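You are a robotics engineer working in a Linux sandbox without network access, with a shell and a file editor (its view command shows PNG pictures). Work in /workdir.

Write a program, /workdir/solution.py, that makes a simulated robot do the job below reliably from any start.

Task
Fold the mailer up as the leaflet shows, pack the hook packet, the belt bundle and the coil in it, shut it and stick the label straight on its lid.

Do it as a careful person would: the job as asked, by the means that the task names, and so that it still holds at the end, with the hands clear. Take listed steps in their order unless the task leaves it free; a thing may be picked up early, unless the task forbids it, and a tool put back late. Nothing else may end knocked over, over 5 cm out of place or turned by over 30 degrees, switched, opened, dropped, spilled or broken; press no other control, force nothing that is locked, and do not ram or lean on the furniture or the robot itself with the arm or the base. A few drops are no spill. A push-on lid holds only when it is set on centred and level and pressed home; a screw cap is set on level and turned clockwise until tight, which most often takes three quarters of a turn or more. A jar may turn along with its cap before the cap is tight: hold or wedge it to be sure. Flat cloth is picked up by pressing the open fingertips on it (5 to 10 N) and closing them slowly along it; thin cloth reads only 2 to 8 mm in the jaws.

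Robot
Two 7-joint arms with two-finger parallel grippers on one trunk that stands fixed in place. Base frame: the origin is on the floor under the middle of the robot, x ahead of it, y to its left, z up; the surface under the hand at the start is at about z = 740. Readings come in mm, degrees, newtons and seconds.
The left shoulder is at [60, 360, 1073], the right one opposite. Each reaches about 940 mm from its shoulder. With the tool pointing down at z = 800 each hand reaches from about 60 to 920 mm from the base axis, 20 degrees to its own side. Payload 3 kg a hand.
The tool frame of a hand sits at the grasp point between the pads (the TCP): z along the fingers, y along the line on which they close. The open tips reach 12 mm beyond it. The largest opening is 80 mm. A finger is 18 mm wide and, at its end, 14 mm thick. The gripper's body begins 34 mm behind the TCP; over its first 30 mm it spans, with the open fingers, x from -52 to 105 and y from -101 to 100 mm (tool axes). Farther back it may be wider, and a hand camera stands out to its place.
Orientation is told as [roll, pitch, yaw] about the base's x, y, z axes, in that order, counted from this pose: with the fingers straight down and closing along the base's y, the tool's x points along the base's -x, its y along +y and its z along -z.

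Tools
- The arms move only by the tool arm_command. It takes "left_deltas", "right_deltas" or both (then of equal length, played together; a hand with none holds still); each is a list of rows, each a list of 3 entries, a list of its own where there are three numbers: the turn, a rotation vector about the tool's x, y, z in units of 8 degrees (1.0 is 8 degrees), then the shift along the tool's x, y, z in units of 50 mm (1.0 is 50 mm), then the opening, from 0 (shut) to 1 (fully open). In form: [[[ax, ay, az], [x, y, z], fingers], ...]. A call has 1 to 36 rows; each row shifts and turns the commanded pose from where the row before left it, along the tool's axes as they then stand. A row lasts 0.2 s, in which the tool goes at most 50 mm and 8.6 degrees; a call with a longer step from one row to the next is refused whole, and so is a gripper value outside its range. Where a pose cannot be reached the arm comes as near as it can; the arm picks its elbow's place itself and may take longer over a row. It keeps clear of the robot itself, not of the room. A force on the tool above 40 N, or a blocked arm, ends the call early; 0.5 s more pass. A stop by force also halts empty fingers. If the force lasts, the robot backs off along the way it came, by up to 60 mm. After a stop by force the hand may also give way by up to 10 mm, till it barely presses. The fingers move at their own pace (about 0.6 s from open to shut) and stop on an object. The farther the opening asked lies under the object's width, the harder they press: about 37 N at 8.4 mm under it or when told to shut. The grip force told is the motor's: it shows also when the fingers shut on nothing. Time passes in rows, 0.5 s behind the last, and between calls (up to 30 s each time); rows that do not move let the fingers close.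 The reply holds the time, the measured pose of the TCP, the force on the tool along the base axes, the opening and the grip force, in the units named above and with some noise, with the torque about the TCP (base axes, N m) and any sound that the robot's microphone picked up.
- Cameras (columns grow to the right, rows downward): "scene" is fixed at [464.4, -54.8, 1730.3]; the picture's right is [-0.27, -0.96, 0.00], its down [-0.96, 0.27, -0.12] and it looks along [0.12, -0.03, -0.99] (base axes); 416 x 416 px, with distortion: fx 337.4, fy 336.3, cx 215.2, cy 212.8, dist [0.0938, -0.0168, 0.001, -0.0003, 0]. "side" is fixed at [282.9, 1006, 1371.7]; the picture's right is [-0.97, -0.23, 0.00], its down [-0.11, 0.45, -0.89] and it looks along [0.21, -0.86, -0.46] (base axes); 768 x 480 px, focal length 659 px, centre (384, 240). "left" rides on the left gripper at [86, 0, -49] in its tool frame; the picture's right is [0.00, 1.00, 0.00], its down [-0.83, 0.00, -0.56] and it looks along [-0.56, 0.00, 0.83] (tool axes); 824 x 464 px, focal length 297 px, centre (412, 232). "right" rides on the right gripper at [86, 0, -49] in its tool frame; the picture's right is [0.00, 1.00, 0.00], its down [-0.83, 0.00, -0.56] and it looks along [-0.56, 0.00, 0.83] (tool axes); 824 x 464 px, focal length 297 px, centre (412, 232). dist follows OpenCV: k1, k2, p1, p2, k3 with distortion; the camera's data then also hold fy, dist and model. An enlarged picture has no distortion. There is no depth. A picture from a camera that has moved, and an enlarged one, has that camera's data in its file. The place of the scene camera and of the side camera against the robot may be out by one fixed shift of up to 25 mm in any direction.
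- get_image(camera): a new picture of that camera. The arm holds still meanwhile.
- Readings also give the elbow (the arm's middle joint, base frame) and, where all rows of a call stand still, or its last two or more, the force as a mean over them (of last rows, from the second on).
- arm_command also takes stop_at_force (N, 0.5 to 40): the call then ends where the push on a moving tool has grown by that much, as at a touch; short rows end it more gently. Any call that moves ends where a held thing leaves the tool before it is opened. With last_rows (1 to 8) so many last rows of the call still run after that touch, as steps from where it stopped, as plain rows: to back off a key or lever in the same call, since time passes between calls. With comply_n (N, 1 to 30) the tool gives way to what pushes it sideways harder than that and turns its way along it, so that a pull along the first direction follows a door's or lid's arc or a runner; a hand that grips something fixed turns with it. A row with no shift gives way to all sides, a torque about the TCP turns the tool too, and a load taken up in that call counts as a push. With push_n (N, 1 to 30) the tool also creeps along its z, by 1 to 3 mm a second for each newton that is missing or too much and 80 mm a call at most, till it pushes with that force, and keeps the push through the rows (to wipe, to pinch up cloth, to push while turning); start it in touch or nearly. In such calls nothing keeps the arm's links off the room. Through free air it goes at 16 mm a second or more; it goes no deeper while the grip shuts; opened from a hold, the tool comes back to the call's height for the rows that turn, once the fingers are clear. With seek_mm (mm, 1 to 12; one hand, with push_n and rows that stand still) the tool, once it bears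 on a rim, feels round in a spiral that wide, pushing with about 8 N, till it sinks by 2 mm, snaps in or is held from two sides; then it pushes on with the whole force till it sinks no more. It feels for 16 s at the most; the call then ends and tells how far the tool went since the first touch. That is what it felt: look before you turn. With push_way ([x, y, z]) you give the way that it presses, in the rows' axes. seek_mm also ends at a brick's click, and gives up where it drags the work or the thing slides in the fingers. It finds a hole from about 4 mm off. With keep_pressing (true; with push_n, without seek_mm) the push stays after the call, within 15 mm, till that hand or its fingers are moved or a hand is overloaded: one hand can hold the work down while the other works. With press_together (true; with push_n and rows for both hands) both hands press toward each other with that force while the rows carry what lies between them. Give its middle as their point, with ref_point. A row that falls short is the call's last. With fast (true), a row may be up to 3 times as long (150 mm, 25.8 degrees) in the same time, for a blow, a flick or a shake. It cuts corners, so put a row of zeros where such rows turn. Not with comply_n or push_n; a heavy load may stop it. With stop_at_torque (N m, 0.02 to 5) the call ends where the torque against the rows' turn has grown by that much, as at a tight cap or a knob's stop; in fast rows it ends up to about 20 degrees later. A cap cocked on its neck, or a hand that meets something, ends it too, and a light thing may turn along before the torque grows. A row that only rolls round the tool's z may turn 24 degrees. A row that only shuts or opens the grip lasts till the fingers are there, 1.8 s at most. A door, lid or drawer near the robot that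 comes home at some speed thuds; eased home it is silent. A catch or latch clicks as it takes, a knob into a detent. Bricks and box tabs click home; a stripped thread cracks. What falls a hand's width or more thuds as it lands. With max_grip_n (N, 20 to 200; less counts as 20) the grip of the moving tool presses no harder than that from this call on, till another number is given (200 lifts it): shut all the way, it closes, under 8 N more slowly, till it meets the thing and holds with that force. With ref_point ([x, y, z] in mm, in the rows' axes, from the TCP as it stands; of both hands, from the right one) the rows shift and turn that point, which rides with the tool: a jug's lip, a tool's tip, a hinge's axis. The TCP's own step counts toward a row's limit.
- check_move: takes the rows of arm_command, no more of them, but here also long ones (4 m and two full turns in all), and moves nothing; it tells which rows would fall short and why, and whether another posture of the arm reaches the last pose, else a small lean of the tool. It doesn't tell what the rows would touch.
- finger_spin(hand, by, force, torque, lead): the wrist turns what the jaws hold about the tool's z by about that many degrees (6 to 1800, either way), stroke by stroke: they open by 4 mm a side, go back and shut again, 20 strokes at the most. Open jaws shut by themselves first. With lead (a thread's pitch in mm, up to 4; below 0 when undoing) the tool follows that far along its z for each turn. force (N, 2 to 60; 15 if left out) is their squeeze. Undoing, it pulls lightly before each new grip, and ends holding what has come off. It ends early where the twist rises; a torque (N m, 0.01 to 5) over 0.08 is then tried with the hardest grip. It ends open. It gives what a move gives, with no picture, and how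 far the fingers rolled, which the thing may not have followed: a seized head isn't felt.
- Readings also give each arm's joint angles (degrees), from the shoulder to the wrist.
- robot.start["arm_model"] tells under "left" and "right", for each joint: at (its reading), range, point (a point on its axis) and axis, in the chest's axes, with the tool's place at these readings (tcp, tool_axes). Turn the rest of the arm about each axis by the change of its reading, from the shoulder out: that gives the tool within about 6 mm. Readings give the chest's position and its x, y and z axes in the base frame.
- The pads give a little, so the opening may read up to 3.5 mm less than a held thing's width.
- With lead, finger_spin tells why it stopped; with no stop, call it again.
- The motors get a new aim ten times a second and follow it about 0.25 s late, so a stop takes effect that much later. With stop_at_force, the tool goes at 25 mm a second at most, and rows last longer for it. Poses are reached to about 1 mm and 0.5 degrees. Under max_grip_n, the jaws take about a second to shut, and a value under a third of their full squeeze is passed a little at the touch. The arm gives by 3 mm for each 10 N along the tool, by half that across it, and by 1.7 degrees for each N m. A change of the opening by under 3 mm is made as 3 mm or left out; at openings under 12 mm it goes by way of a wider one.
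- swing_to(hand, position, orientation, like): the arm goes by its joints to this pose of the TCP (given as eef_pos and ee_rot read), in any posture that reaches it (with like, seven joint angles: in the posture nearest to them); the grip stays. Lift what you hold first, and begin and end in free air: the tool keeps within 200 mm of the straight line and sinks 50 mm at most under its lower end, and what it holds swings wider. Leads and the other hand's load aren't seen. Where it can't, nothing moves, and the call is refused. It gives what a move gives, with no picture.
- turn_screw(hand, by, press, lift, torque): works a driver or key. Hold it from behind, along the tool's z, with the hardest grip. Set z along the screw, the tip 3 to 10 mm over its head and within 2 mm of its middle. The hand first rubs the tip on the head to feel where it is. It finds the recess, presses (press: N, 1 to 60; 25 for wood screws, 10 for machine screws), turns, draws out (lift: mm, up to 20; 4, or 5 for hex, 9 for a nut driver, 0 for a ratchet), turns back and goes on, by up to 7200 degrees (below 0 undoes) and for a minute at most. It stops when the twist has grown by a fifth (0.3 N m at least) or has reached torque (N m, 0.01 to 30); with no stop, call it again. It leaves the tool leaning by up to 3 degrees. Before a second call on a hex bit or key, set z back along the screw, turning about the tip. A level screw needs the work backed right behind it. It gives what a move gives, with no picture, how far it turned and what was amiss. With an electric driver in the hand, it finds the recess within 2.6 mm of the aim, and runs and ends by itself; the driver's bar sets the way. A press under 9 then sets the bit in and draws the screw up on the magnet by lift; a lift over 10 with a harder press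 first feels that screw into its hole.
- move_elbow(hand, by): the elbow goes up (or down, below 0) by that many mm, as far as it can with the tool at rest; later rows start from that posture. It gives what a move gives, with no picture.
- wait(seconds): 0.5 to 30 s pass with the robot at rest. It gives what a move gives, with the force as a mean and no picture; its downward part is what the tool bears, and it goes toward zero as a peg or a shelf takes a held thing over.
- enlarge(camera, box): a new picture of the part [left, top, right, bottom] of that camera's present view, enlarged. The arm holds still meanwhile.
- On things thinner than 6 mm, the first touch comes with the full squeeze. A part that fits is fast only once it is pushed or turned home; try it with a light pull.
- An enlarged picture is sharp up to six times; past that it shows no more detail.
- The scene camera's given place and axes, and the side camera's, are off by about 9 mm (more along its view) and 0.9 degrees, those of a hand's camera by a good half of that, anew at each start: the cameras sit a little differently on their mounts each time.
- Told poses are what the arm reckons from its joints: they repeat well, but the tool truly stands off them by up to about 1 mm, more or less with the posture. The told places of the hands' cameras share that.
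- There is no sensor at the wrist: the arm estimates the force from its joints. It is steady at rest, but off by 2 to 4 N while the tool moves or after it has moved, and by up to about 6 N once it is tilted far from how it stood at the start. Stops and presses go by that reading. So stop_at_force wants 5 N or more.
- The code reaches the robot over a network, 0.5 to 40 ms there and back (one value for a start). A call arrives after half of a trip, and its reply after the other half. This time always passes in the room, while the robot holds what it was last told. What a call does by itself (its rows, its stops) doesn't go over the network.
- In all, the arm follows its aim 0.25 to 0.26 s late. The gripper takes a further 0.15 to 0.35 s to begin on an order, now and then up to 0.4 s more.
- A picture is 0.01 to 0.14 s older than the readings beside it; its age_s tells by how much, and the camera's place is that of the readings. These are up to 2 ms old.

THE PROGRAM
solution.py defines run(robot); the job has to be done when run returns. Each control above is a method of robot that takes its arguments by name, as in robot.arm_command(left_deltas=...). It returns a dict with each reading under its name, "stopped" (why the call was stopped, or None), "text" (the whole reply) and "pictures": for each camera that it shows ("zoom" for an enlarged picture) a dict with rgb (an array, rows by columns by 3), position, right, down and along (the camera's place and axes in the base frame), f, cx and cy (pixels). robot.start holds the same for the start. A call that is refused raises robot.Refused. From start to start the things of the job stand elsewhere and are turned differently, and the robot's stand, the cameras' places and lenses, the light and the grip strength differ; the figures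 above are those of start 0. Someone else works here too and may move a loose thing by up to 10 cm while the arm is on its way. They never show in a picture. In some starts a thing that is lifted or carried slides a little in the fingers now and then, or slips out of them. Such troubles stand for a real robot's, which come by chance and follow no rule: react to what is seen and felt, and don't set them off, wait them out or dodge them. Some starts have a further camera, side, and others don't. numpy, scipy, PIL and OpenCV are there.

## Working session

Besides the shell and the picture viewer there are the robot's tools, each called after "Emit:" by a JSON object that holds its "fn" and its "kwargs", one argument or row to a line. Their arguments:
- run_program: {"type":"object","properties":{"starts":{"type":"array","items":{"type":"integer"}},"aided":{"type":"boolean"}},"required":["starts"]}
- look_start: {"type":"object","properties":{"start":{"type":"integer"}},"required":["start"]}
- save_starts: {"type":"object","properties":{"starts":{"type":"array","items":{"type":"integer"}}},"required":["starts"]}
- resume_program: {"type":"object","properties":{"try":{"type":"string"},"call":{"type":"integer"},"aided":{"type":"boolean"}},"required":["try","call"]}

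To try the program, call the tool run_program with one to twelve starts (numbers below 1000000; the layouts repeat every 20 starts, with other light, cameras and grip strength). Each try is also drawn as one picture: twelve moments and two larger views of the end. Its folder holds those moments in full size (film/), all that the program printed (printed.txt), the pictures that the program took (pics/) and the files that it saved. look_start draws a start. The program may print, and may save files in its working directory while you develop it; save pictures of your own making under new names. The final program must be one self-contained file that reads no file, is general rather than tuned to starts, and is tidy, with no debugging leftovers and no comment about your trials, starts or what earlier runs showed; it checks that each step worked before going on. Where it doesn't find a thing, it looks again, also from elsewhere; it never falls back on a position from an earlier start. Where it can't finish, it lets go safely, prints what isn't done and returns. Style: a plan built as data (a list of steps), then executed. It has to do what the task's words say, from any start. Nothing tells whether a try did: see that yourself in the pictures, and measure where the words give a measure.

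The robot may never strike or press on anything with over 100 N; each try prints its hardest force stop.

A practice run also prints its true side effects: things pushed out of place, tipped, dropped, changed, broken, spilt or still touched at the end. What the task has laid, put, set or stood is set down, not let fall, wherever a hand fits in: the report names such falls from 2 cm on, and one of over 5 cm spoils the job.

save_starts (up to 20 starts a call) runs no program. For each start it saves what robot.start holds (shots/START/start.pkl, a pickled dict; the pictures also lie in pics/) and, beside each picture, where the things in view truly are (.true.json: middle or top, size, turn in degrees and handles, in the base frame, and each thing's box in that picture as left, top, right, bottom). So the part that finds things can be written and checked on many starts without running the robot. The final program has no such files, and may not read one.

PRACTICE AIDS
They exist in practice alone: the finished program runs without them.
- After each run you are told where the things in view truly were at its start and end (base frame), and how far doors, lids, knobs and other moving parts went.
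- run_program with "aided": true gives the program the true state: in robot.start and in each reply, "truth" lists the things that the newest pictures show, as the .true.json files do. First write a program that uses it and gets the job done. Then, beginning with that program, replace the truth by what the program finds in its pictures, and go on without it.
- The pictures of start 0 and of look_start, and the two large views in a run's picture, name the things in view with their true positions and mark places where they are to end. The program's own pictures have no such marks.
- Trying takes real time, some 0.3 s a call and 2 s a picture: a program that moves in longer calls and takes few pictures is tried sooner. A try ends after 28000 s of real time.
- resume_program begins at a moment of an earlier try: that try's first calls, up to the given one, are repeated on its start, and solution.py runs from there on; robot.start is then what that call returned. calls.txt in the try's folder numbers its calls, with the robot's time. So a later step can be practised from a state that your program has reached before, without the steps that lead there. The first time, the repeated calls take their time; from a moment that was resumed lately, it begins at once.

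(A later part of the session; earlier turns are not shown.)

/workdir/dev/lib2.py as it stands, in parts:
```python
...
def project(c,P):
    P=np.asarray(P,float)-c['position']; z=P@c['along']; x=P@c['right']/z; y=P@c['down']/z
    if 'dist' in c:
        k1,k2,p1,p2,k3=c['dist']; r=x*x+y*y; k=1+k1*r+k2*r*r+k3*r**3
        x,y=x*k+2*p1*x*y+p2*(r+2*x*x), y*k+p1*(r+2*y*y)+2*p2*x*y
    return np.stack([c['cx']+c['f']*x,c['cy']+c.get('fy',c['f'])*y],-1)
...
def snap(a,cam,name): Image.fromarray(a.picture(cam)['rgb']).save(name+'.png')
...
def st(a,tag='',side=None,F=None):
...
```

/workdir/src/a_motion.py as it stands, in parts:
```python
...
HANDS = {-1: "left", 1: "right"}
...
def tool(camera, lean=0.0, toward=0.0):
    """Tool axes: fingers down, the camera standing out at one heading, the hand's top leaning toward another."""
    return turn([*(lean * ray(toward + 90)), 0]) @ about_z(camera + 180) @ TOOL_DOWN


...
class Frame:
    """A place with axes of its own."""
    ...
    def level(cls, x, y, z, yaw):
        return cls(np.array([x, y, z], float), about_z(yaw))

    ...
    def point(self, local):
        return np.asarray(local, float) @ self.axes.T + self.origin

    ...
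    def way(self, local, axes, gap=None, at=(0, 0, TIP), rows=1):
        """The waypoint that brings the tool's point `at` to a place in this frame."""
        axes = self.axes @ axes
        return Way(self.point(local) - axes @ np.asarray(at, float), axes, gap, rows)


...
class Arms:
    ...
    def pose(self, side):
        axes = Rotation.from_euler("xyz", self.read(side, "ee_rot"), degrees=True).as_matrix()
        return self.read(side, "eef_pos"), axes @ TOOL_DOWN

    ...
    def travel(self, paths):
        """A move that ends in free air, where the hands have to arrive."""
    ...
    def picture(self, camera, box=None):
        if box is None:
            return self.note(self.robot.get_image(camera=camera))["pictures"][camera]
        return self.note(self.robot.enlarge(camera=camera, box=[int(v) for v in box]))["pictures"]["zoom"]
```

```bash
cd /workdir; cat dev/lib2.py dev/e3.py dev/e4.py; sed -n '/^def exp/,$p' solution.py; cat dev/mk.sh dev/off.sh
```

```text
import json
from PIL import Image
START=0
L,R=-1,1
def project(c,P):
    P=np.asarray(P,float)-c['position']; z=P@c['along']; x=P@c['right']/z; y=P@c['down']/z
    if 'dist' in c:
        k1,k2,p1,p2,k3=c['dist']; r=x*x+y*y; k=1+k1*r+k2*r*r+k3*r**3
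        x,y=x*k+2*p1*x*y+p2*(r+2*x*x), y*k+p1*(r+2*y*y)+2*p2*x*y
    return np.stack([c['cx']+c['f']*x,c['cy']+c.get('fy',c['f'])*y],-1)
def zoom(a,cam,name,P,r):
    c={k:(np.array(v) if isinstance(v,list) else v) for k,v in json.load(open('/workdir/shots/%d/pics/000_%s.json'%(START,cam))).items()}
    q=project(c,P); d=r*c['f']/np.dot(P-c['position'],c['along']); W,H=(416,416) if cam=='scene' else (768,480)
    k=W/H
    Image.fromarray(a.picture(cam,[max(0,q[0]-d*k),max(0,q[1]-d),min(W,q[0]+d*k),min(H,q[1]+d)])['rgb']).save(name+'.png')
def snap(a,cam,name): Image.fromarray(a.picture(cam)['rgb']).save(name+'.png')
def truth(a): return {t['name']:t for t in a.last.get('truth',[]) or []}
def trueF(a):
    T=truth(a); m=T['mailer']; yaw=m['yaw']
    ys=[heading(t['axis']) for n,t in T.items() if 'axis' in t and n.split()[-2:] in (['outer','wall'],['front','wall'],['back','wall'])]
    if ys: yaw=yaw+np.mean([np.clip(wrap(y-yaw,90),-.5,.5) for y in ys])
    return Frame.level(m['centre'][0],m['centre'][1],740.4,yaw)
def st(a,tag='',side=None,F=None):
    T=truth(a); m=T.get('mailer',{}); o='%5.1f %s'%(a.last['time'],tag)
    for s in ([] if side is None else [side] if side else [L,R]):
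        o+=' F%s w%.1f'%(np.round(a.read(s,'contact_force')).astype(int).tolist(),a.width(s))
        if F: o+=' tip%s err%s'%(F.local(a.tip(s)).round(1).tolist(),(F.local(a.pose(s)[0])-F.local(a.aim[s][0])).round(1).tolist())
    for n,t in T.items():
        if n.endswith('back ear') and abs(t['now'])<8 and 'mailer back wall' not in T and m and not m.get('tilt',0)>1:
            q=about_z(m['yaw']).T@(np.array(t['centre'])-m['centre']); o+=' BW~%.0f'%heading([q[1]-54,t['centre'][2]-741.9]); break
    snd=[l for l in a.last['text'].split('\n') if 'ound' in l or 'icrophone' in l or 'heard' in l or 'click' in l]
    print(o,'>',[int(x) for x in m.get('centre',[])],m.get('yaw'),m.get('tilt') or '',' '.join('%s=%.0f'%(''.join(w[0] for w in n.split()[1:]) if n!='mailer lid' else 'lid',t['now']) for n,t in sorted(T.items()) if 'now' in t and abs(t['now'])>1.5),*snd)
def hold(a,s,F,pt,T,g,n=28):
    a.travel({s:[F.way((*pt,110),T,g),F.way((*pt,7),T)]}); a.work({s:[F.way((*pt,-3),T,rows=3)]}); a.press(s,n)
def run(robot):
    try: exp(Arms(robot))
    except Failed as f: print('FAILED',f)

def check(a,paths):
    rows=a.poses(paths); aim=dict(a.aim); d={}
    for side in rows:
        d[HANDS[side]+'_deltas']=l=[]; rr=rows[side]; k=max(1,-(-len(rr)//34))
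        for p,ax,g in rr[k-1::k]+[rr[-1]]:
            b,ba=aim[side]; l.append([(turn_of(ba.T@ax)/8).tolist(),(ba.T@(p-b)/50).tolist(),g/80]); aim[side]=(p,ax)
    print('CHECK',a.robot.check_move(**d)['text'][:500])
def joints(a): print('   J',[a.read(s,'joint angles').round().astype(int).tolist() for s in HANDS])
def frontwall(a,F):
    A=lambda G,t,gap,back=0,rows=1: G.way(*pinch('front',(40,-106),90,0,{'front':t}),gap,at=(0,0,TIP+back),rows=rows)
    a.travel({L:[F.way((-260,100,200),tool(-110),60)],R:[F.way((50,-80,200),tool(0),60)]})
    a.travel({R:[A(F,42,60,80)]}); a.travel({R:[A(F,42,60)]})
    a.work({R:[A(F,42,20,rows=3),A(F,42,0,rows=5)]}); st(a,'pinch',R)
    D=Frame(F.origin-[0,0,2],F.axes)
    for ts in ((60,75,90),(105,118),(128,)): a.work({R:[A(D,t,0,rows=3) for t in ts]}); st(a,ts[-1],R,F)
    a.wait(9); a.work({R:[A(F,t,0,rows=2) for t in (110,95,80)]}); st(a,'80',R,F)
def backwall(a,F):
    A=lambda G,t,gap,back=0,rows=1: G.way(*pinch('front',(40,-106),90,0,{'front':t}),gap,at=(0,0,TIP+back),rows=rows)
    def B(G,b,l,w,gap,back=0,rows=1,bias=0):
        p,ax=pinch(('wing',L),(-129,185),-25,-115,{'back':b,'lid':l,('wing',L):w})
        return G.way(p-bias*np.array([0,*ray(b)]),ax,gap,at=(0,0,TIP+back),rows=rows)
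    G=F.turned(about_y(12),np.array([175,0,0])); H=Frame(G.origin-[0,0,8],G.axes)
    a.travel({R:[A(G,80,0,rows=6)],L:[B(H,0,0,20,80,90)]}); st(a,'rolled',R,F)
    a.travel({L:[B(H,0,0,20,80)]}); a.work({L:[B(H,0,0,20,20,rows=3),B(H,0,0,20,0,rows=5)]}); st(a,'pinch',0,F)
    P=F.turned(about_x(18),np.array([0,-54,0]))
    a.work({L:[B(P,0,0,25,0,rows=8)],R:[A(P,80,0)]}); st(a,'pitched',0,F)
    a.work({R:[A(P,80,40,rows=4)]}); a.travel({R:[A(P,80,40,60),F.way((215,0,110),tool(0),66),F.way((215,0,50),tool(0),66)]})
    a.work({R:[F.way((215,0,6),tool(0),66,rows=8)],L:[B(Frame(F.point((0,4,0)),F.axes),30,0,25,0,rows=8)]}); st(a,'down',0,F)
    a.work({R:[F.way((215,0,-3),tool(0),rows=4)]}); a.press(R,28); st(a,'held',0,F)
    bias=1
    for qs in ([(45,0,12),(60,-3,0),(75,-3,0),(90,-12,0)],[(110,-30,0)],[(122,-42,0)],[(131,-51,0)],[(137,-56,0)],[(139,-58,0)]):
        a.work({L:[B(F,*q,0,rows=3,bias=bias) for q in qs]}); b=qs[-1][0]
        e=(F.local(a.pose(L)[0])-F.local(a.aim[L][0]))@np.array([0,*ray(b)])-1
        if b<=90: bias-=e
        else: F=Frame(F.point((0,np.clip(e/ray(b)[0],-6,6),0)),F.axes)
        st(a,(b,round(float(e),1),int(F.origin[0])),L)
    zoom(a,'side','b',F.point((0,30,80)),200)
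    a.wait(10)
    a.work({L:[B(F,*q,0,rows=2) for q in [(120,-50,0),(100,-40,0),(84,-30,0)]]})
    a.work({L:[B(F,84,-30,0,30,rows=4)]}); a.travel({L:[B(F,84,-30,0,30,60),F.way((-230,-20,220),tool(180),60)]}); 
    a.travel({R:[F.way((215,0,40),tool(0),66),F.way((230,-50,200),tool(-90),0)]}); st(a,'free')
def holder(F,s,t=90,gap=0,back=0,rows=1,lean=15,u=78):
    # hand s pinches the front wall near its own end
    c=90-90*s
    return F.way(*pinch('front',(s*u,-102),90+s*lean,c+s*lean,{'front':t}),gap,at=(0,0,TIP+back),rows=rows)
def ear(F,s,e,phi,wall,rows=2,out=0,up=0,back=0):
    # e=-1 front, +1 back
    lean=np.interp(phi,[-25,0,45,110],[38,33,20,5]) if e>0 else 0
    axes=about_y(s*np.interp(phi,[60,120],[0,4]))@tool(-90,lean,-90)
    z=np.interp(phi,[30,110],[40,35]) if e>0 else 36
    r=np.interp(phi,[0,60,90,120],[37,33,35,31]); cx=np.interp(phi,[75,105],[9,-9])
    p=panel_point(('back ear' if e>0 else 'front ear',s),(s*(100+r),e*(54+z),-1.5),{'front':wall,'back':wall,('back ear',s):phi,('front ear',s):phi})
    centre=p+axes[:,1]*np.sign(axes[0,1])*s*14+axes[:,0]*(-e*cx)+[s*out,0,up]
    return F.way(centre,axes,0,at=(0,0,TIP+back),rows=rows)
def oneear(a,F,s,e):
    wall=90 if e<0 else 79
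    E=lambda phi,**k: ear(F,s,e,phi,wall,**k)
    p0=-16 if e<0 else 15; a.travel({s:[E(p0,out=30,up=70),E(p0,out=25)]}); a.work({s:[E(p0)]}); st(a,'in',s)
    for ps in ((30,60,80,100),(120,140,158 if e<0 else 154)):
        a.work({s:[E(p) for p in ps]}); st(a,'ear%d'%ps[-1],s)
    a.wait(6)
    a.travel({s:[E(p,rows=1) for p in (130,105)]+[E(105,out=45)]}); st(a,'rest',s)
def lead(F,s,u,z,lean,gap,rows=2):
    # place of the inner finger's leading corner
    axes=about_y(s*lean)@tool(-90)
    return F.way((s*u,-3,z),axes,gap,at=(0,-s*np.sign(axes[0,1])*(gap/2+14),TIP),rows=rows)
def sidewall(a,F,s):
    D=Frame(F.origin-[0,0,8],F.axes); G=F.turned(about_y(-s*12),np.array([-s*155,0,0]))
    P=lambda *q,**k: lead(F,s,*q,**k)
    a.travel({s:[P(270,130,20,70)]}); a.work({-s:[holder(G,-s,rows=6)]}); st(a,'rolled',-s)
    a.travel({s:[P(262,60,20,70)]}); a.work({s:[P(231,60,20,70,rows=3)]}); st(a,'under',s)
    a.work({s:[P(211,63,20,70)],-s:[holder(D,-s,rows=8)]}); st(a,'back',0)
    for qs in ([(188,88,18),(158,106,13)],[(125,116,8),(98,118,4)],[(72,110,0),(54,90,0),(48,70,0)],[(48,55,0)]):
        a.work({s:[P(*q,70,rows=3) for q in qs]}); st(a,qs[-1],s)
def hook(F,s,u,v,gap,z=20,rows=1):
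    return F.way((s*u,v-gap/2,z),tool(90+90*s,50,90-90*s),gap,rows=rows)
def hookear(a,F,s):
    H=lambda *q,**k: hook(F,s,*q,**k)
    a.travel({s:[H(200,95,70,110),H(185,95,70,40),H(133,95,70)]}); joints(a)
    a.work({s:[H(133,56,70,rows=3),H(127,38,50,rows=3),H(116,24,30,rows=3),Way(rows=5)]}); st(a,'hooked',s)
    a.travel({s:[H(135,45,30),H(185,45,30,60),H(200,30,30,120)]}); st(a,'let go')
def nudge(a,F,s):
    H=lambda *q,**k: hook(F,s,*q,**k)
    a.travel({s:[H(200,20,70,170),H(200,135,70,110),H(139,135,70,103)]})
    a.work({s:[H(139,90,70,103,rows=3),H(139,62,70,103,rows=4)]}); st(a,'nudge',s)
    a.travel({s:[H(139,110,70,103),H(200,110,70,120),H(200,20,70,170)]}); st(a,'nudged',s)
def squeeze(a,F,s):
    P=lambda *q,**k: lead(F,s,*q,**k)
    for u,z,g in [(48,42,55),(56,33,42),(70,29,24),(81,29,9.6),(81,25,9.6),(81,22,9.6),(81,20,9.6)]:
        for _ in range(3):
            r=a.send({s:[P(u,z,0,g,rows=3),Way(rows=2)]})
            if not r: break
            print(r[:70])
        st(a,(u,z,g),s)
    a.work({s:[P(70,22,0,30,rows=4)]}); st(a,'open',s); a.travel({s:[P(70,140,0,30),P(200,160,0,30)]}); st(a,'off',s)
def exp(a):
    F=Frame.level(471,6,740.4,-89.6); a.gap[L]=0; a.aim[L]=(a.aim[L][0]-[0,0,4],a.aim[L][1]); s=R; a.gap[R]=24
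    def P(z,g,lean=-6,u=99.7,rows=3): return F.way((s*u,-3,z),about_y(s*lean)@tool(-90),g,rows=rows)
    def go(tag,w,**k):
        r=a.send({s:[w,Way(rows=2)]},**k); T=truth(a)
        print(tag,r,a.read(s,'contact_force').round().tolist(),a.width(s),a.read(s,'gripper_force'),[T['mailer right '+n]['now'] for n in ('outer wall','wall top','inner wall') if 'mailer right '+n in T],[l for l in a.last['text'].split('\n') if not l.startswith(('left','right','chest','time','stops'))])
    go('16',P(29,16,u=98)); go('pre',P(19,16,u=99)); go('close',P(19,0,rows=6),max_grip_n=20); go('open',P(19,14)); go('open',P(19,30,u=97))
    a.travel({s:[P(140,30,0),P(160,30,0,u=220)]}); st(a,'off',s)
    zoom(a,'scene','s2',F.point((90,0,20)),70)
#!/bin/bash
# usage: mk.sh lib...  (experiment on stdin)
cd /workdir; cat "$@" - > solution.py; python3 -c "import ast;ast.parse(open('solution.py').read())"
#!/bin/bash
cd /workdir; cat src/a_motion.py src/b_model.py dev/coll.py "$@" - > /tmp/off.py; python3 /tmp/off.py
```

Emit:
{"fn": "resume_program", "kwargs": {
  "try": "runs/053_start0",
  "call": 104,
  "aided": true
}}

```text
start 0: the program ran to its end; ended at 235 s after 7 calls; force stops 0; side effects: sample box front is still touched; picture: runs/054_start0/film.png
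truly, at the start (base frame, mm): mailer middle [458.0, -29.0, 741.0], turned -102.0 degrees; hook packet middle [670.0, 162.0, 748.0], turned -180.0 degrees; mailer inside top [462.0, -30.0, 743.0], turned -102.0 degrees; belt bundle middle [433.0, 276.0, 748.0], turned 98.0 degrees; coil middle [629.0, 254.0, 748.0], turned -105.0 degrees; label middle [618.0, -351.0, 815.0], turned -90.0 degrees; mailer left inner wall middle [501.0, 179.0, 741.0], turned to 0.0 degrees (shut 90.0, open 0.0); mailer right back ear middle [518.0, -168.0, 741.0], turned to 0.0 degrees (shut 90.0, open 0.0); mailer right wall top middle [422.0, -202.0, 741.0], turned to 0.0 degrees (shut 90.0, open 0.0); mailer right outer wall middle [430.0, -164.0, 741.0], turned to -0.0 degrees (shut 90.0, open 0.0); mailer left wall top middle [494.0, 143.0, 741.0], turned to 0.0 degrees (shut 90.0, open 0.0); mailer right inner wall middle [414.0, -238.0, 741.0], turned to 0.0 degrees (shut 90.0, open 0.0); mailer right lid wing middle [605.0, -180.0, 741.0], turned to 0.0 degrees (shut 90.0, open 0.0); mailer left outer wall middle [486.0, 106.0, 741.0], turned to -0.0 degrees (shut 90.0, open 0.0); mailer right front ear middle [347.0, -133.0, 741.0], turned to -0.0 degrees (shut 90.0, open 0.0); mailer left front ear middle [398.0, 110.0, 741.0], turned to -0.0 degrees (shut 90.0, open 0.0)
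truly, at the end (base frame, mm): mailer middle [472.0, 6.0, 742.0], turned -90.0 degrees; hook packet middle [668.0, 170.0, 748.0], turned 176.0 degrees; mailer inside top [476.0, 6.0, 743.0], turned -90.0 degrees; belt bundle middle [432.0, 285.0, 748.0], turned 100.0 degrees; coil middle [629.0, 254.0, 748.0], turned -105.0 degrees; label middle [618.0, -351.0, 815.0], turned -90.0 degrees; mailer left front ear middle [416.0, 129.0, 775.0], turned to -0.7 degrees (shut 90.0, open 0.0); mailer front wall middle [418.0, 5.0, 776.0], turned to 89.8 degrees (shut 90.0, open 0.0); mailer left outer wall middle [471.0, 144.0, 742.0], turned to 0.6 degrees (shut 90.0, open 0.0); mailer left wall top middle [470.0, 182.0, 742.0], turned to 1.2 degrees (shut 90.0, open 0.0); mailer left back ear middle [536.0, 129.0, 773.0], turned to -15.7 degrees (shut 90.0, open 0.0); mailer right wall top middle [473.0, -140.0, 799.0], turned to 43.4 degrees (shut 90.0, open 0.0); mailer back wall middle [531.0, 6.0, 776.0], turned to 82.0 degrees (shut 90.0, open 0.0); mailer right inner wall middle [473.0, -110.0, 817.0], turned to 59.9 degrees (shut 90.0, open 0.0); mailer left inner wall middle [470.0, 219.0, 744.0], turned to 1.2 degrees (shut 90.0, open 0.0); mailer right lid wing middle [566.0, -111.0, 852.0], turned to 1.3 degrees (shut 90.0, open 0.0)
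truly, parts that move: mailer left inner wall turns from 90 (shut) to 0 (open) degrees: 0 at the start, 0 to 4.2 on the way, 1.2 at the end; mailer right back ear turns from 90 (shut) to 0 (open) degrees: 0 at the start, 0 to 91.1 on the way, 91.1 at the end; mailer right wall top turns from 90 (shut) to 0 (open) degrees: 0 at the start, -0.3 to 80 on the way, 43.4 at the end; mailer right outer wall turns from 90 (shut) to 0 (open) degrees: -0 at the start, -0 to 90.5 on the way, 90.5 at the end; mailer left wall top turns from 90 (shut) to 0 (open) degrees: 0 at the start, 0 to 5.1 on the way, 1.2 at the end; mailer right inner wall turns from 90 (shut) to 0 (open) degrees: 0 at the start, 0 to 105.3 on the way, 59.9 at the end; mailer right lid wing turns from 90 (shut) to 0 (open) degrees: 0 at the start, -1.4 to 7.4 on the way, 1.3 at the end; mailer left outer wall turns from 90 (shut) to 0 (open) degrees: -0 at the start, -0 to 2.7 on the way, 0.6 at the end
16 None [-1.0, 2.0, 4.0] 17.9 6.6 [89.7, 75.7, 95.0] []
pre None [-3.0, 1.0, 19.0] 17.7 5.6 [89.9, 73.8, 97.9] []
close None [-3.0, 2.0, 19.0] 16.8 16.9 [89.4, 73.5, 99.2] []
open None [2.0, 0.0, 2.0] 15.2 7.6 [89.6, 71.0, 103.6] []
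open None [-4.0, -8.0, 21.0] 29.9 0.1 [90.5, 70.0, 105.3] []
234.8 off F[0, 2, 0] w29.9 > [472, 6, 742] -90.0  bw=82 fw=90 lbe=-16 riw=60 rwt=43
```

View /workdir/dev/leaf.png

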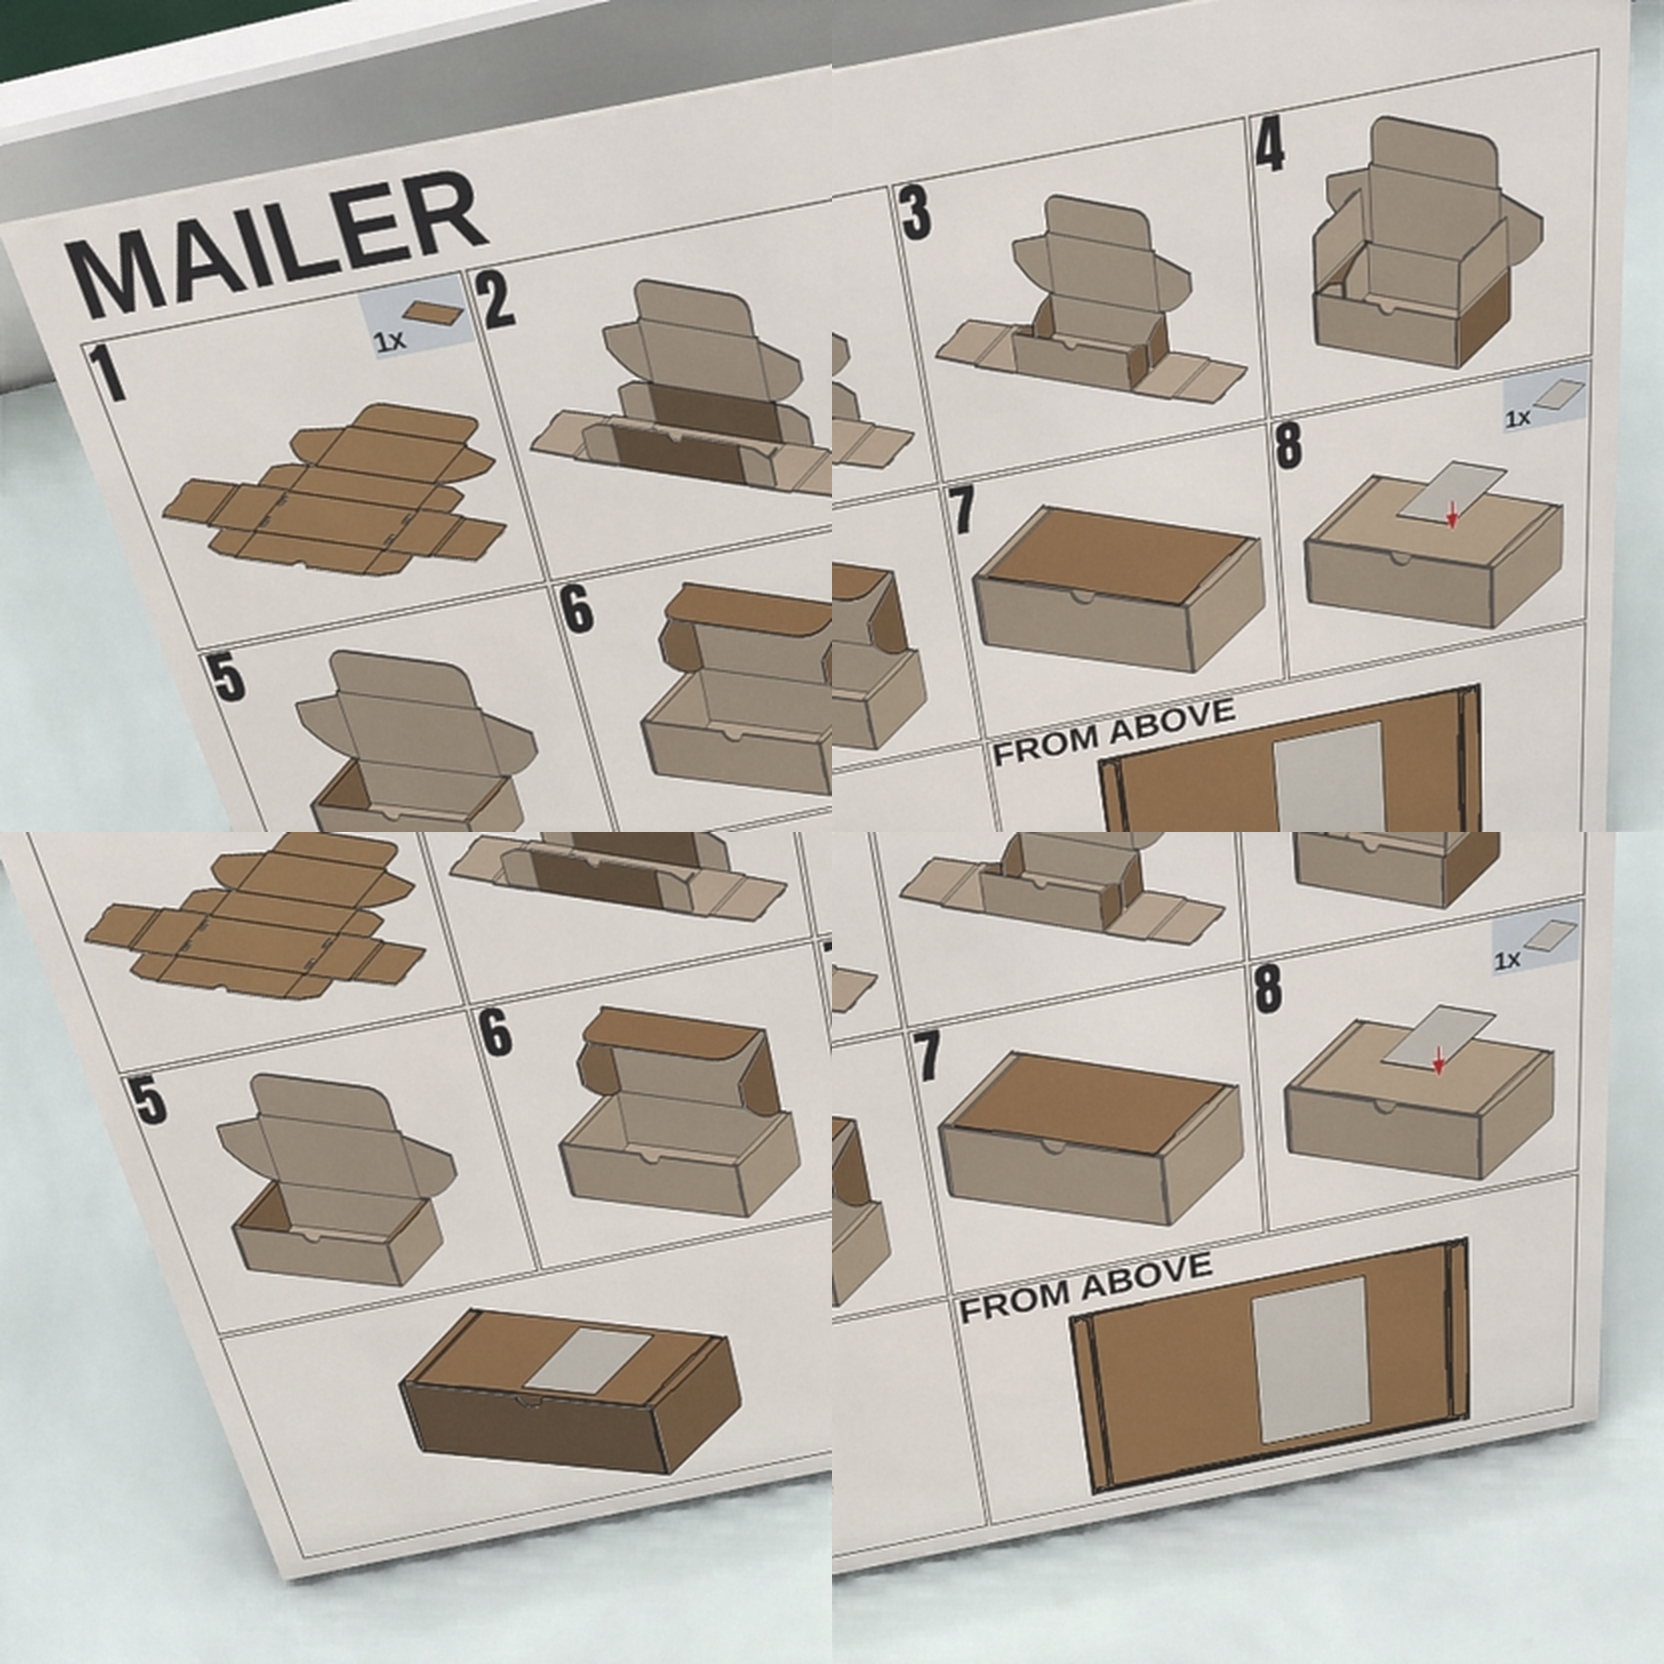

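```bash
cd /workdir; ls runs/049_start0; cat runs/049_start0/printed.txt; tail -22 runs/049_start0/calls.txt | cut -c1-260; sed -n '/^def exp/,$p' runs/049_start0/solution.py; grep -n "def sidewall" -A22 runs/049_start0/solution.py | head -40
```

```text
calls.txt
film
film.png
pics
printed.txt
s1.png
s2.png
s3.png
solution.py
165.2 in F[8, 1, 18] w0.0 > [471, 5, 742] -90.0  fw=90 rbe=-12 rfe=94
168.2 ear100 F[0, 0, 0] w0.0 > [471, 6, 741] -90.0  bw=64 fw=90 rbe=-12 rfe=94
169.9 ear154 F[-1, 0, 0] w0.0 > [471, 6, 741] -90.0  bw=65 fw=90 rbe=-12 rfe=94
180.3 rest F[-1, 2, 1] w0.0 > [471, 6, 742] -90.0  fw=90 rbe=-12 rfe=94
187.8 nudge F[0, 0, 1] w0.0 > [471, 5, 742] -90.0  bw=65 fw=90 lbe=-12 lid=-31 rbe=-12
189.9 nudged F[0, 2, 0] w0.0 > [471, 5, 742] -90.0  bw=65 fw=90 lbe=-12 rbe=-12 rfe=94
   J [[31, 18, 10, 146, 53, 10, -102], [-52, 63, 78, 116, -69, 68, -32]]
195.2 rolled F[-1, -1, 2] w2.8 > [471, 10, 776] -90.0 12 bw=68 fw=88 lbe=-12 liw=4 low=3 lwt=5 rfe=94
197.7 under F[-2, -2, -1] w69.9 > [471, 11, 776] -90.0 12 bw=68 fw=88 lbe=-12 liw=4 low=3 lwt=5
199.8 back F[-3, 6, 16] w2.8 F[-1, -1, 2] w69.9 > [471, 8, 742] -90.0  bw=69 fw=90 lbe=-12 riw=12 row=23 rwt=13
201.5 (158, 106, 13) F[-1, -1, 2] w69.9 > [471, 8, 741] -90.0  fw=90 lbe=-12 rbe=-12 rfe=94 riw=14 row=47 rwt=22
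203.3 (98, 118, 4) F[0, 0, 0] w69.9 > [472, 7, 742] -89.0  fw=90 rbe=-15 rfe=94 riw=9 row=82 rwt=17
205.6 (48, 70, 0) F[0, 0, 0] w70.2 > [472, 8, 742] -89.0  bw=63 fw=90 rbe=-13 rfe=94 riw=10 row=90 rwt=85
206.7 (48, 55, 0) F[1, 2, 3] w70.2 > [472, 7, 742] -89.0  bw=63 fw=90 rbe=-13 rfe=94 riw=16 row=90 rwt=100
208.5 (48, 42, 55) F[0, 2, 4] w55.2 > [472, 6, 742] -90.0  bw=63 fw=90 rbe=-13 rfe=94 riw=31 row=90 rwt=100
210.0 (56, 33, 42) F[-1, 1, 2] w42.3 > [471, 6, 742] -90.0  bw=63 fw=90 rbe=-14 rfe=93 riw=47 row=90 rwt=100
211.5 (68, 30, 26) F[-1, 5, 3] w26.9 > [471, 6, 742] -90.0  bw=63 fw=90 rbe=-14 rfe=92 riw=61 row=90 rwt=99
213.1 (78, 30, 14) F[0, 8, 3] w18.9 > [471, 5, 742] -90.0  bw=62 fw=90 rbe=-14 rfe=89 riw=80 row=89 rwt=86
215.3 (85.5, 30, 0) F[-1, -2, 5] w9.0 > [472, 5, 742] -90.0  bw=62 fw=90 rbe=-12 rfe=90 riw=110 row=90 rwt=70
217.3 open F[0, 1, -1] w29.9 > [472, 5, 742] -90.0  bw=62 fw=90 rbe=-12 rfe=90 riw=109 row=90 rwt=70
220.0 off F[1, 1, 0] w29.9 > [472, 5, 742] -90.0  bw=62 fw=90 lbe=-12 rfe=90 row=90 rwt=70
   J [[29, 18, 12, 146, 54, 10, -103], [-77, 47, 93, 145, -60, 57, 60]]
87 185.9 s arm_command
88 187.8 s arm_command
89 189.9 s arm_command
90 193.5 s arm_command
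91 195.2 s arm_command
92 196.6 s arm_command
93 197.7 s arm_command
94 199.8 s arm_command
95 201.5 s arm_command
96 203.3 s arm_command
97 205.6 s arm_command
98 206.7 s arm_command
99 206.8 s enlarge
100 208.5 s arm_command
101 210.0 s arm_command
102 211.5 s arm_command
103 213.1 s arm_command
104 215.3 s arm_command
105 217.3 s arm_command
106 220.0 s arm_command
107 220.0 s enlarge
108 220.3 s get_image
def exp(a):
    F=Frame.level(471,5.5,740.4,-90); a.gap[L]=0; a.aim[L]=(a.aim[L][0]-[0,0,4],a.aim[L][1])
    oneear(a,F,R,1); nudge(a,F,R); joints(a); sidewall(a,F,R); joints(a)
413:def sidewall(a,F,s):
414-    D=Frame(F.origin-[0,0,8],F.axes); G=F.turned(about_y(-s*12),np.array([-s*155,0,0]))
415-    P=lambda *q,**k: lead(F,s,*q,**k)
416-    a.travel({s:[P(270,130,20,70)]}); a.work({-s:[holder(G,-s,rows=6)]}); st(a,'rolled',-s)
417-    a.travel({s:[P(262,60,20,70)]}); a.work({s:[P(231,60,20,70,rows=3)]}); st(a,'under',s)
418-    a.work({s:[P(211,63,20,70)],-s:[holder(D,-s,rows=8)]}); st(a,'back',0)
419-    for qs in ([(188,88,18),(158,106,13)],[(125,116,8),(98,118,4)],[(72,110,0),(54,90,0),(48,70,0)],[(48,55,0)]):
420-        a.work({s:[P(*q,70,rows=3) for q in qs]}); st(a,qs[-1],s)
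421-    zoom(a,'scene','s1',F.point((60,0,50)),150)
422-    for u,z,g in [(48,42,55),(56,33,42),(68,30,26),(78,30,14),(85.5,30,0)]:
423-        a.work({s:[P(u,z,0,g,rows=3),Way(rows=2)]}); st(a,(u,z,g),s)
424-    a.work({s:[P(70,30,0,30,rows=4)]}); st(a,'open',s); a.travel({s:[P(70,140,0,30),P(200,160,0,30)]}); st(a,'off',s)
425-    zoom(a,'scene','s2',F.point((60,0,50)),150); snap(a,HANDS[s],'s3')
426-def exp(a):
427-    F=Frame.level(471,5.5,740.4,-90); a.gap[L]=0; a.aim[L]=(a.aim[L][0]-[0,0,4],a.aim[L][1])
428-    oneear(a,F,R,1); nudge(a,F,R); joints(a); sidewall(a,F,R); joints(a)
```

```bash
cd /workdir; for r in 050 051 052 053; do echo == $r; cat runs/${r}_start0/printed.txt | cut -c1-230 | tail -16; done
```

```text
== 050
171.9 let go > [471, 6, 742] -90.0  bw=84 fw=90 lbe=-16 rbe=36
177.7 in F[0, 2, -1] w0.0 > [471, 5, 742] -90.0  fw=90 rbe=36 rfe=94
180.0 ear100 F[2, -6, 3] w0.0 > [472, 7, 741] -90.0  bw=93 fw=90 rbe=100 rfe=94
181.7 ear154 F[-2, 0, 0] w0.0 > [472, 7, 742] -90.0  bw=79 fw=90 rbe=148 rfe=94
190.2 rest F[-1, 1, 0] w0.0 > [472, 6, 741] -90.0  fw=90 rbe=84 rfe=94
   J [[31, 18, 10, 146, 53, 10, -102], [38, 21, -8, 144, 16, 9, 14]]
194.8 rolled F[-1, -1, 1] w2.8 > [470, 10, 776] -90.0 12 bw=75 fw=88 lbe=-15 liw=4 llw=4 low=3 lwt=5
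197.2 under F[-1, -2, 0] w69.2 > [471, 12, 775] -90.0 12 bw=75 fw=88 lbe=-15 liw=4 low=3 lwt=5
199.4 back F[-1, 5, 14] w2.8 F[1, -2, 1] w69.5 > [471, 8, 742] -90.0  bw=75 fw=90 lbe=-15 riw=14 row=21 rwt=14
201.1 (158, 106, 13) F[-2, 0, 1] w69.7 > [471, 8, 741] -90.0  fw=90 lbe=-15 rbe=84 rfe=94 riw=12 row=49 rwt=20
202.8 (98, 118, 4) F[0, 0, 1] w69.7 > [471, 7, 741] -90.0  fw=90 rbe=88 rfe=94 riw=6 row=86 rwt=12
205.2 (48, 70, 0) F[0, 0, 3] w69.7 > [471, 7, 741] -90.0  fw=90 rbe=97 rfe=94 riw=29 row=90 rwt=65
206.3 (48, 55, 0) F[0, 1, 3] w69.7 > [471, 7, 741] -90.0  fw=90 rbe=98 rfe=94 riw=51 row=90 rwt=66
208.1 (48, 42, 55) F[0, 1, 2] w54.7 > [471, 7, 741] -90.0  bw=75 fw=90 rbe=89 rfe=94 riw=70 row=88 rwt=63
209.6 (56, 33, 42) F[1, 2, 3] w42.1 > [471, 6, 741] -90.0  bw=75 fw=90 rbe=89 rfe=94 riw=88 row=89 rwt=59
FAILED stopped in row 5 (right hand): the held thing left the tool; the commanded pose is now the measured one
== 051
None
213.3 (78, 30, 14) F[0, 8, 2] w17.5 > [471, 4, 741] -90.0  bw=76 fw=90 rbe=89 rfe=91 riw=115 row=90 rwt=52
None
215.3 (85.5, 30, 0) F[1, 4, 2] w9.0 > [471, 5, 742] -90.0  bw=76 fw=90 rbe=90 rfe=90 riw=124 row=90 rwt=55
None
217.0 (85.5, 30, 0) F[1, 4, 2] w8.7 > [471, 5, 742] -90.0  bw=76 fw=90 rbe=90 rfe=90 riw=123 row=90 rwt=56
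219.2 open F[0, 3, 1] w30.1 > [471, 5, 742] -90.0  bw=77 fw=90 rbe=90 rfe=90 riw=119 row=90 rwt=43
221.7 off F[0, 1, -1] w29.9 > [471, 5, 742] -90.0  bw=77 fw=90 lbe=-15 riw=71 rwt=33
228.8 90 F[-1, 2, -1] w69.7 > [471, 5, 742] -90.0  fw=90 rbe=84 rfe=90 riw=71 rlw=2 row=51 rwt=33
229.9 70 F[-1, 2, -1] w69.7 > [470, 5, 742] -90.0  fw=90 rbe=88 rfe=90 riw=71 rlw=4 row=50 rwt=33
231.1 50 F[0, 2, -1] w69.9 > [469, 5, 744] -91.0 2 fw=92 lbe=-15 rbe=88 rfe=90 riw=71 rlw=9 row=50 rwt=33
232.2 35 F[2, -2, 1] w70.4 > [465, 4, 744] -93.0 3 fw=93 lbe=-15 rbe=88 rfe=90 riw=71 rlw=10 row=50 rwt=33
235.3 nudged F[-4, 1, 0] w69.7 > [471, 5, 742] -90.0  bw=84 fw=90 lbe=-15 riw=71 rwt=33
== 052
242.4 (115, 76, 4) F[-1, 1, 1] w69.7 > [471, 6, 742] -90.0  fw=90 rbe=86 rfe=90 riw=71 row=63 rwt=33
243.5 (80, 80, 0) F[-1, -1, -1] w69.7 > [471, 6, 742] -90.0  fw=90 rbe=84 rfe=90 riw=74 row=61 rwt=35
245.2 (48, 55, 0) F[-4, 8, 17] w70.8 > [471, 5, 741] -90.0  bw=84 fw=89 rbe=110 rfe=90 riw=92 row=76 rwt=22
247.1 (48, 42, 55) F[-6, 10, 30] w57.0 > [472, 4, 741] -90.0  bw=92 fw=89 rbe=138 rfe=90 riw=101 row=86 rwt=13
stopped in row 3 (right hand): the force on the tool passed its limit 
249.8 (56, 33, 42) F[0, 4, 0] w42.1 > [472, 3, 742] -90.0  bw=84 fw=89 rbe=89 rfe=92 riw=115 row=88 rwt=31
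251.3 (70, 28, 24) F[0, 5, 6] w24.4 > [472, 4, 742] -90.0  bw=84 fw=89 rbe=90 rfe=90 riw=128 row=90 rwt=31
252.8 (80, 25, 14) F[0, 8, 12] w15.9 > [472, 4, 742] -90.0  bw=84 fw=89 rbe=90 rfe=90 riw=126 row=90 rwt=45
254.9 (85.5, 22, 0) F[-5, -5, 19] w8.7 > [472, 4, 741] -90.0  bw=84 fw=89 rbe=90 rfe=90 riw=121 row=90 rwt=58
256.4 (85.5, 20, 0) F[-8, -6, 26] w8.7 > [472, 4, 741] -90.0  bw=84 fw=89 rbe=90 rfe=90 riw=121 row=90 rwt=59
257.7 open F[0, -2, 9] w29.7 > [472, 4, 741] -90.0  bw=84 fw=89 rbe=90 rfe=90 riw=93 row=90 rwt=76
262.1 off F[0, 2, 0] w29.7 > [472, 3, 742] -90.0  bw=83 fw=89 lbe=-15 riw=74 rwt=38
right joints allow a turn about the tool's z of: [100.0, -230.0]
chest position: [0.1, 0.1, 1073.0]
chest axes: [[1.0, 0.0, 0.0], [0.0, 1.0, 0.0], [0.0, 0.0, 1.0]]
stops so far: 1, the hardest at 50 N
== 053
208.3 under F[0, -3, 0] w69.2 > [471, 11, 775] -90.0 12 bw=82 fw=88 lbe=-16 liw=4 low=3 lwt=5
210.5 back F[0, 5, 10] w2.8 F[0, -2, 1] w69.5 > [471, 7, 742] -90.0  bw=82 fw=90 lbe=-16 riw=12 row=23 rwt=13
212.2 (158, 106, 13) F[-1, -1, 1] w69.7 > [471, 7, 741] -90.0  fw=90 lbe=-16 rbe=84 riw=12 row=49 rwt=22
213.9 (98, 118, 4) F[-3, 0, -1] w69.7 > [471, 7, 741] -90.0  fw=90 rbe=88 rfe=94 riw=5 row=85 rwt=14
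216.2 (48, 70, 0) F[-1, 1, 2] w69.5 > [472, 7, 741] -89.0  fw=90 rbe=90 rfe=94 riw=24 row=90 rwt=70
217.4 (48, 55, 0) F[2, 1, 2] w69.7 > [471, 7, 741] -89.0  bw=82 fw=90 rbe=90 rfe=94 riw=46 row=90 rwt=72
218.9 (48, 42, 55) F[1, 2, 2] w55.0 > [471, 6, 741] -90.0  bw=82 fw=90 rbe=90 rfe=94 riw=60 row=90 rwt=73
220.4 (56, 33, 42) F[0, 2, 2] w42.1 > [471, 6, 741] -90.0  bw=82 fw=90 rbe=90 rfe=94 riw=71 row=90 rwt=75
222.0 (70, 29, 24) F[0, 1, 0] w24.2 > [471, 6, 741] -90.0  bw=82 fw=90 rbe=89 rfe=91 riw=84 row=89 rwt=80
224.0 (81, 29, 9.6) F[2, 2, 3] w10.6 > [471, 6, 741] -90.0  bw=82 fw=90 rbe=90 rfe=90 riw=108 row=90 rwt=69
225.6 (81, 25, 9.6) F[-1, 1, 8] w10.1 > [471, 6, 741] -90.0  bw=82 fw=90 rbe=90 rfe=90 riw=110 row=90 rwt=69
227.1 (81, 22, 9.6) F[-3, 0, 13] w10.1 > [471, 6, 741] -90.0  bw=82 fw=90 rbe=90 rfe=90 riw=110 row=90 rwt=69
228.6 (81, 20, 9.6) F[-2, -1, 17] w10.1 > [471, 6, 741] -90.0  bw=82 fw=90 rbe=90 rfe=90 riw=110 row=90 rwt=69
231.0 open F[-1, -3, 13] w29.9 > [471, 6, 741] -90.0  bw=82 fw=90 rbe=90 rfe=90 riw=110 row=90 rwt=69
233.5 off F[-1, 0, 1] w29.9 > [472, 6, 741] -90.0  bw=82 fw=90 lbe=-16 riw=65 rwt=43
['stopped', 'text', 'time', 'left_eef_pos', 'left_ee_rot', 'left_contact_force', 'left_wrist_torque', 'left_width', 'left_gripper_force', 'left_joint angles', 'left_elbow', 'right_eef_pos', 'right_ee_rot', 'right_contact_force', '
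```

```bash
cd /workdir
cat >> dev/lib2.py <<'E'
def hzoom(a,s,name,P,r):
    p,ax=a.pose(s); c=dict(position=p+ax@[86,0,-49],right=ax@[0,1,0],down=ax@[-.83,0,-.56],along=ax@[-.56,0,.83],f=297,cx=412,cy=232)
    q=project(c,P); d=r*297/np.dot(P-c['position'],c['along']); k=824/464
    pic=a.picture(HANDS[s],[max(0,q[0]-d*k),max(0,q[1]-d),min(824,q[0]+d*k),min(464,q[1]+d)]); Image.fromarray(pic['rgb']).save(name+'.png')
    import pickle; pickle.dump(pic,open(name+'.pkl','wb'))
def extra(a): return [l for l in a.last['text'].split('\n') if not l.startswith(('left','right','chest','time','stops'))]
E
dev/mk.sh src/a_motion.py src/b_model.py dev/lib2.py dev/e3.py dev/e4.py <<'E'
def exp(a):
    F=Frame.level(472,5,740.4,-90); a.gap[L]=0; a.aim[L]=(a.aim[L][0]-[0,0,4],a.aim[L][1]); s=R
    a.travel({R:[F.way((150,0,160),tool(180),80),F.way((120,0,90),tool(180),80)]}); st(a,'look',R,F)
    snap(a,'right','a'); hzoom(a,R,'b',F.point((95,0,3)),40); hzoom(a,R,'c',F.point((95,28,3)),18)
E
sed -i 's/^START=0/START=0/' dev/lib2.py
```

```text
(no output)
```

Emit:
{"fn": "resume_program", "kwargs": {
  "try": "runs/049_start0",
  "call": 106,
  "aided": true
}}

```text
start 0: the program ran to its end; ended at 226 s after 4 calls; force stops 0; side effects: sample box front is still touched; picture: runs/055_start0/film.png
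truly, at the start (base frame, mm): mailer middle [458.0, -29.0, 741.0], turned -102.0 degrees; hook packet middle [670.0, 162.0, 748.0], turned -180.0 degrees; mailer inside top [462.0, -30.0, 743.0], turned -102.0 degrees; belt bundle middle [433.0, 276.0, 748.0], turned 98.0 degrees; coil middle [629.0, 254.0, 748.0], turned -105.0 degrees; label middle [618.0, -351.0, 815.0], turned -90.0 degrees; mailer left inner wall middle [501.0, 179.0, 741.0], turned to 0.0 degrees (shut 90.0, open 0.0); mailer right back ear middle [518.0, -168.0, 741.0], turned to 0.0 degrees (shut 90.0, open 0.0); mailer right wall top middle [422.0, -202.0, 741.0], turned to 0.0 degrees (shut 90.0, open 0.0); mailer right outer wall middle [430.0, -164.0, 741.0], turned to -0.0 degrees (shut 90.0, open 0.0); mailer left wall top middle [494.0, 143.0, 741.0], turned to 0.0 degrees (shut 90.0, open 0.0); mailer right inner wall middle [414.0, -238.0, 741.0], turned to 0.0 degrees (shut 90.0, open 0.0); mailer right lid wing middle [605.0, -180.0, 741.0], turned to 0.0 degrees (shut 90.0, open 0.0); mailer left outer wall middle [486.0, 106.0, 741.0], turned to -0.0 degrees (shut 90.0, open 0.0); mailer right front ear middle [347.0, -133.0, 741.0], turned to -0.0 degrees (shut 90.0, open 0.0); mailer left front ear middle [398.0, 110.0, 741.0], turned to -0.0 degrees (shut 90.0, open 0.0)
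truly, at the end (base frame, mm): mailer middle [471.0, 5.0, 742.0], turned -90.0 degrees; hook packet middle [668.0, 170.0, 748.0], turned 176.0 degrees; mailer inside top [475.0, 5.0, 743.0], turned -90.0 degrees; belt bundle middle [432.0, 285.0, 748.0], turned 100.0 degrees; coil middle [629.0, 254.0, 748.0], turned -105.0 degrees; label middle [618.0, -351.0, 815.0], turned -90.0 degrees; mailer right wall top middle [471.0, -95.0, 812.0], turned to 69.5 degrees (shut 90.0, open 0.0); mailer left front ear middle [417.0, 129.0, 775.0], turned to -0.6 degrees (shut 90.0, open 0.0); mailer right inner wall middle [471.0, -91.0, 779.0], turned to 109.0 degrees (shut 90.0, open 0.0); mailer right outer wall middle [472.0, -98.0, 777.0], turned to 89.9 degrees (shut 90.0, open 0.0); mailer right front ear middle [441.0, -95.0, 775.0], turned to 89.5 degrees (shut 90.0, open 0.0); mailer front wall middle [417.0, 5.0, 776.0], turned to 89.9 degrees (shut 90.0, open 0.0); mailer left outer wall middle [471.0, 143.0, 742.0], turned to 0.6 degrees (shut 90.0, open 0.0); mailer right back ear middle [546.0, -118.0, 769.0], turned to -12.4 degrees (shut 90.0, open 0.0); mailer left wall top middle [471.0, 181.0, 743.0], turned to 1.2 degrees (shut 90.0, open 0.0); mailer right lid wing middle [602.0, -112.0, 831.0], turned to 1.2 degrees (shut 90.0, open 0.0)
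truly, parts that move: mailer left inner wall turns from 90 (shut) to 0 (open) degrees: 0 at the start, 0 to 4.1 on the way, 1.2 at the end; mailer right back ear turns from 90 (shut) to 0 (open) degrees: 0 at the start, -15.8 to 0 on the way, -12.4 at the end; mailer right wall top turns from 90 (shut) to 0 (open) degrees: 0 at the start, -0.5 to 99.9 on the way, 69.5 at the end; mailer right outer wall turns from 90 (shut) to 0 (open) degrees: -0 at the start, -0 to 90.5 on the way, 89.9 at the end; mailer left wall top turns from 90 (shut) to 0 (open) degrees: 0 at the start, 0 to 5.2 on the way, 1.2 at the end; mailer right inner wall turns from 90 (shut) to 0 (open) degrees: 0 at the start, 0 to 110 on the way, 109 at the end; mailer right lid wing turns from 90 (shut) to 0 (open) degrees: 0 at the start, 0 to 1.2 on the way, 1.2 at the end; mailer left outer wall turns from 90 (shut) to 0 (open) degrees: -0 at the start, -0 to 2.7 on the way, 0.6 at the end
224.7 look F[-1, 0, 0] w79.8 tip[119.2, 0.1, 89.3] err[-0.9, 0.1, -0.7] > [471, 5, 742] -90.0  fw=90 rbe=-12 rfe=90 riw=109 row=90 rwt=70
```

```bash
cd /workdir; cat dev/tile.py; python3 dev/tile.py 2 700 runs/055_start0/a.png runs/055_start0/b.png runs/055_start0/c.png runs/049_start0/s2.png
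```

```text
import sys,glob,numpy as np
from PIL import Image
# tile.py cols width names... (names inside the newest run, or paths)
import os
run=os.environ.get('RUN') or sorted(glob.glob('/workdir/runs/*'),key=os.path.getmtime)[-1]
cols=int(sys.argv[1]); w=int(sys.argv[2]); fs=[]
for n in sys.argv[3:]:
    fs+= sorted(glob.glob(n)) if n.startswith('/') else sorted(glob.glob(f'{run}/{n}.png'))
from PIL import ImageDraw
ims=[]
for f in fs:
    i=Image.open(f).convert('RGB'); i=i.resize((w,int(i.height*w/i.width)),Image.LANCZOS); ImageDraw.Draw(i).text((3,3),os.path.basename(f)[:-4],fill=(255,0,0)); ims.append(i)
rows=[ims[i:i+cols] for i in range(0,len(ims),cols)]
H=[max(i.height for i in r) for r in rows]
o=Image.new('RGB',(cols*w,sum(H)))
for k,r in enumerate(rows):
    for j,i in enumerate(r): o.paste(i,(j*w,sum(H[:k])))
o.save('/workdir/dev/t.png'); print(run,len(fs),o.size)Traceback (most recent call last):
    fh = fp.fileno()
         ^^^^^^^^^
AttributeError: '_idat' object has no attribute 'fileno'

During handling of the above exception, another exception occurred:

Traceback (most recent call last):
  File "/workdir/dev/tile.py", line 18, in <module>
    o.save('/workdir/dev/t.png'); print(run,len(fs),o.size)
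    ~~~~~~^^^^^^^^^^^^^^^^^^^^^^
ValueError: cannot write empty image
```

View /workdir/dev/t.png

```bash
cd /workdir; python3 dev/tile.py 2 700 a b c /workdir/runs/049_start0/s2.png
```

```text
/workdir/runs/055_start0 4 (1400, 1094)
```

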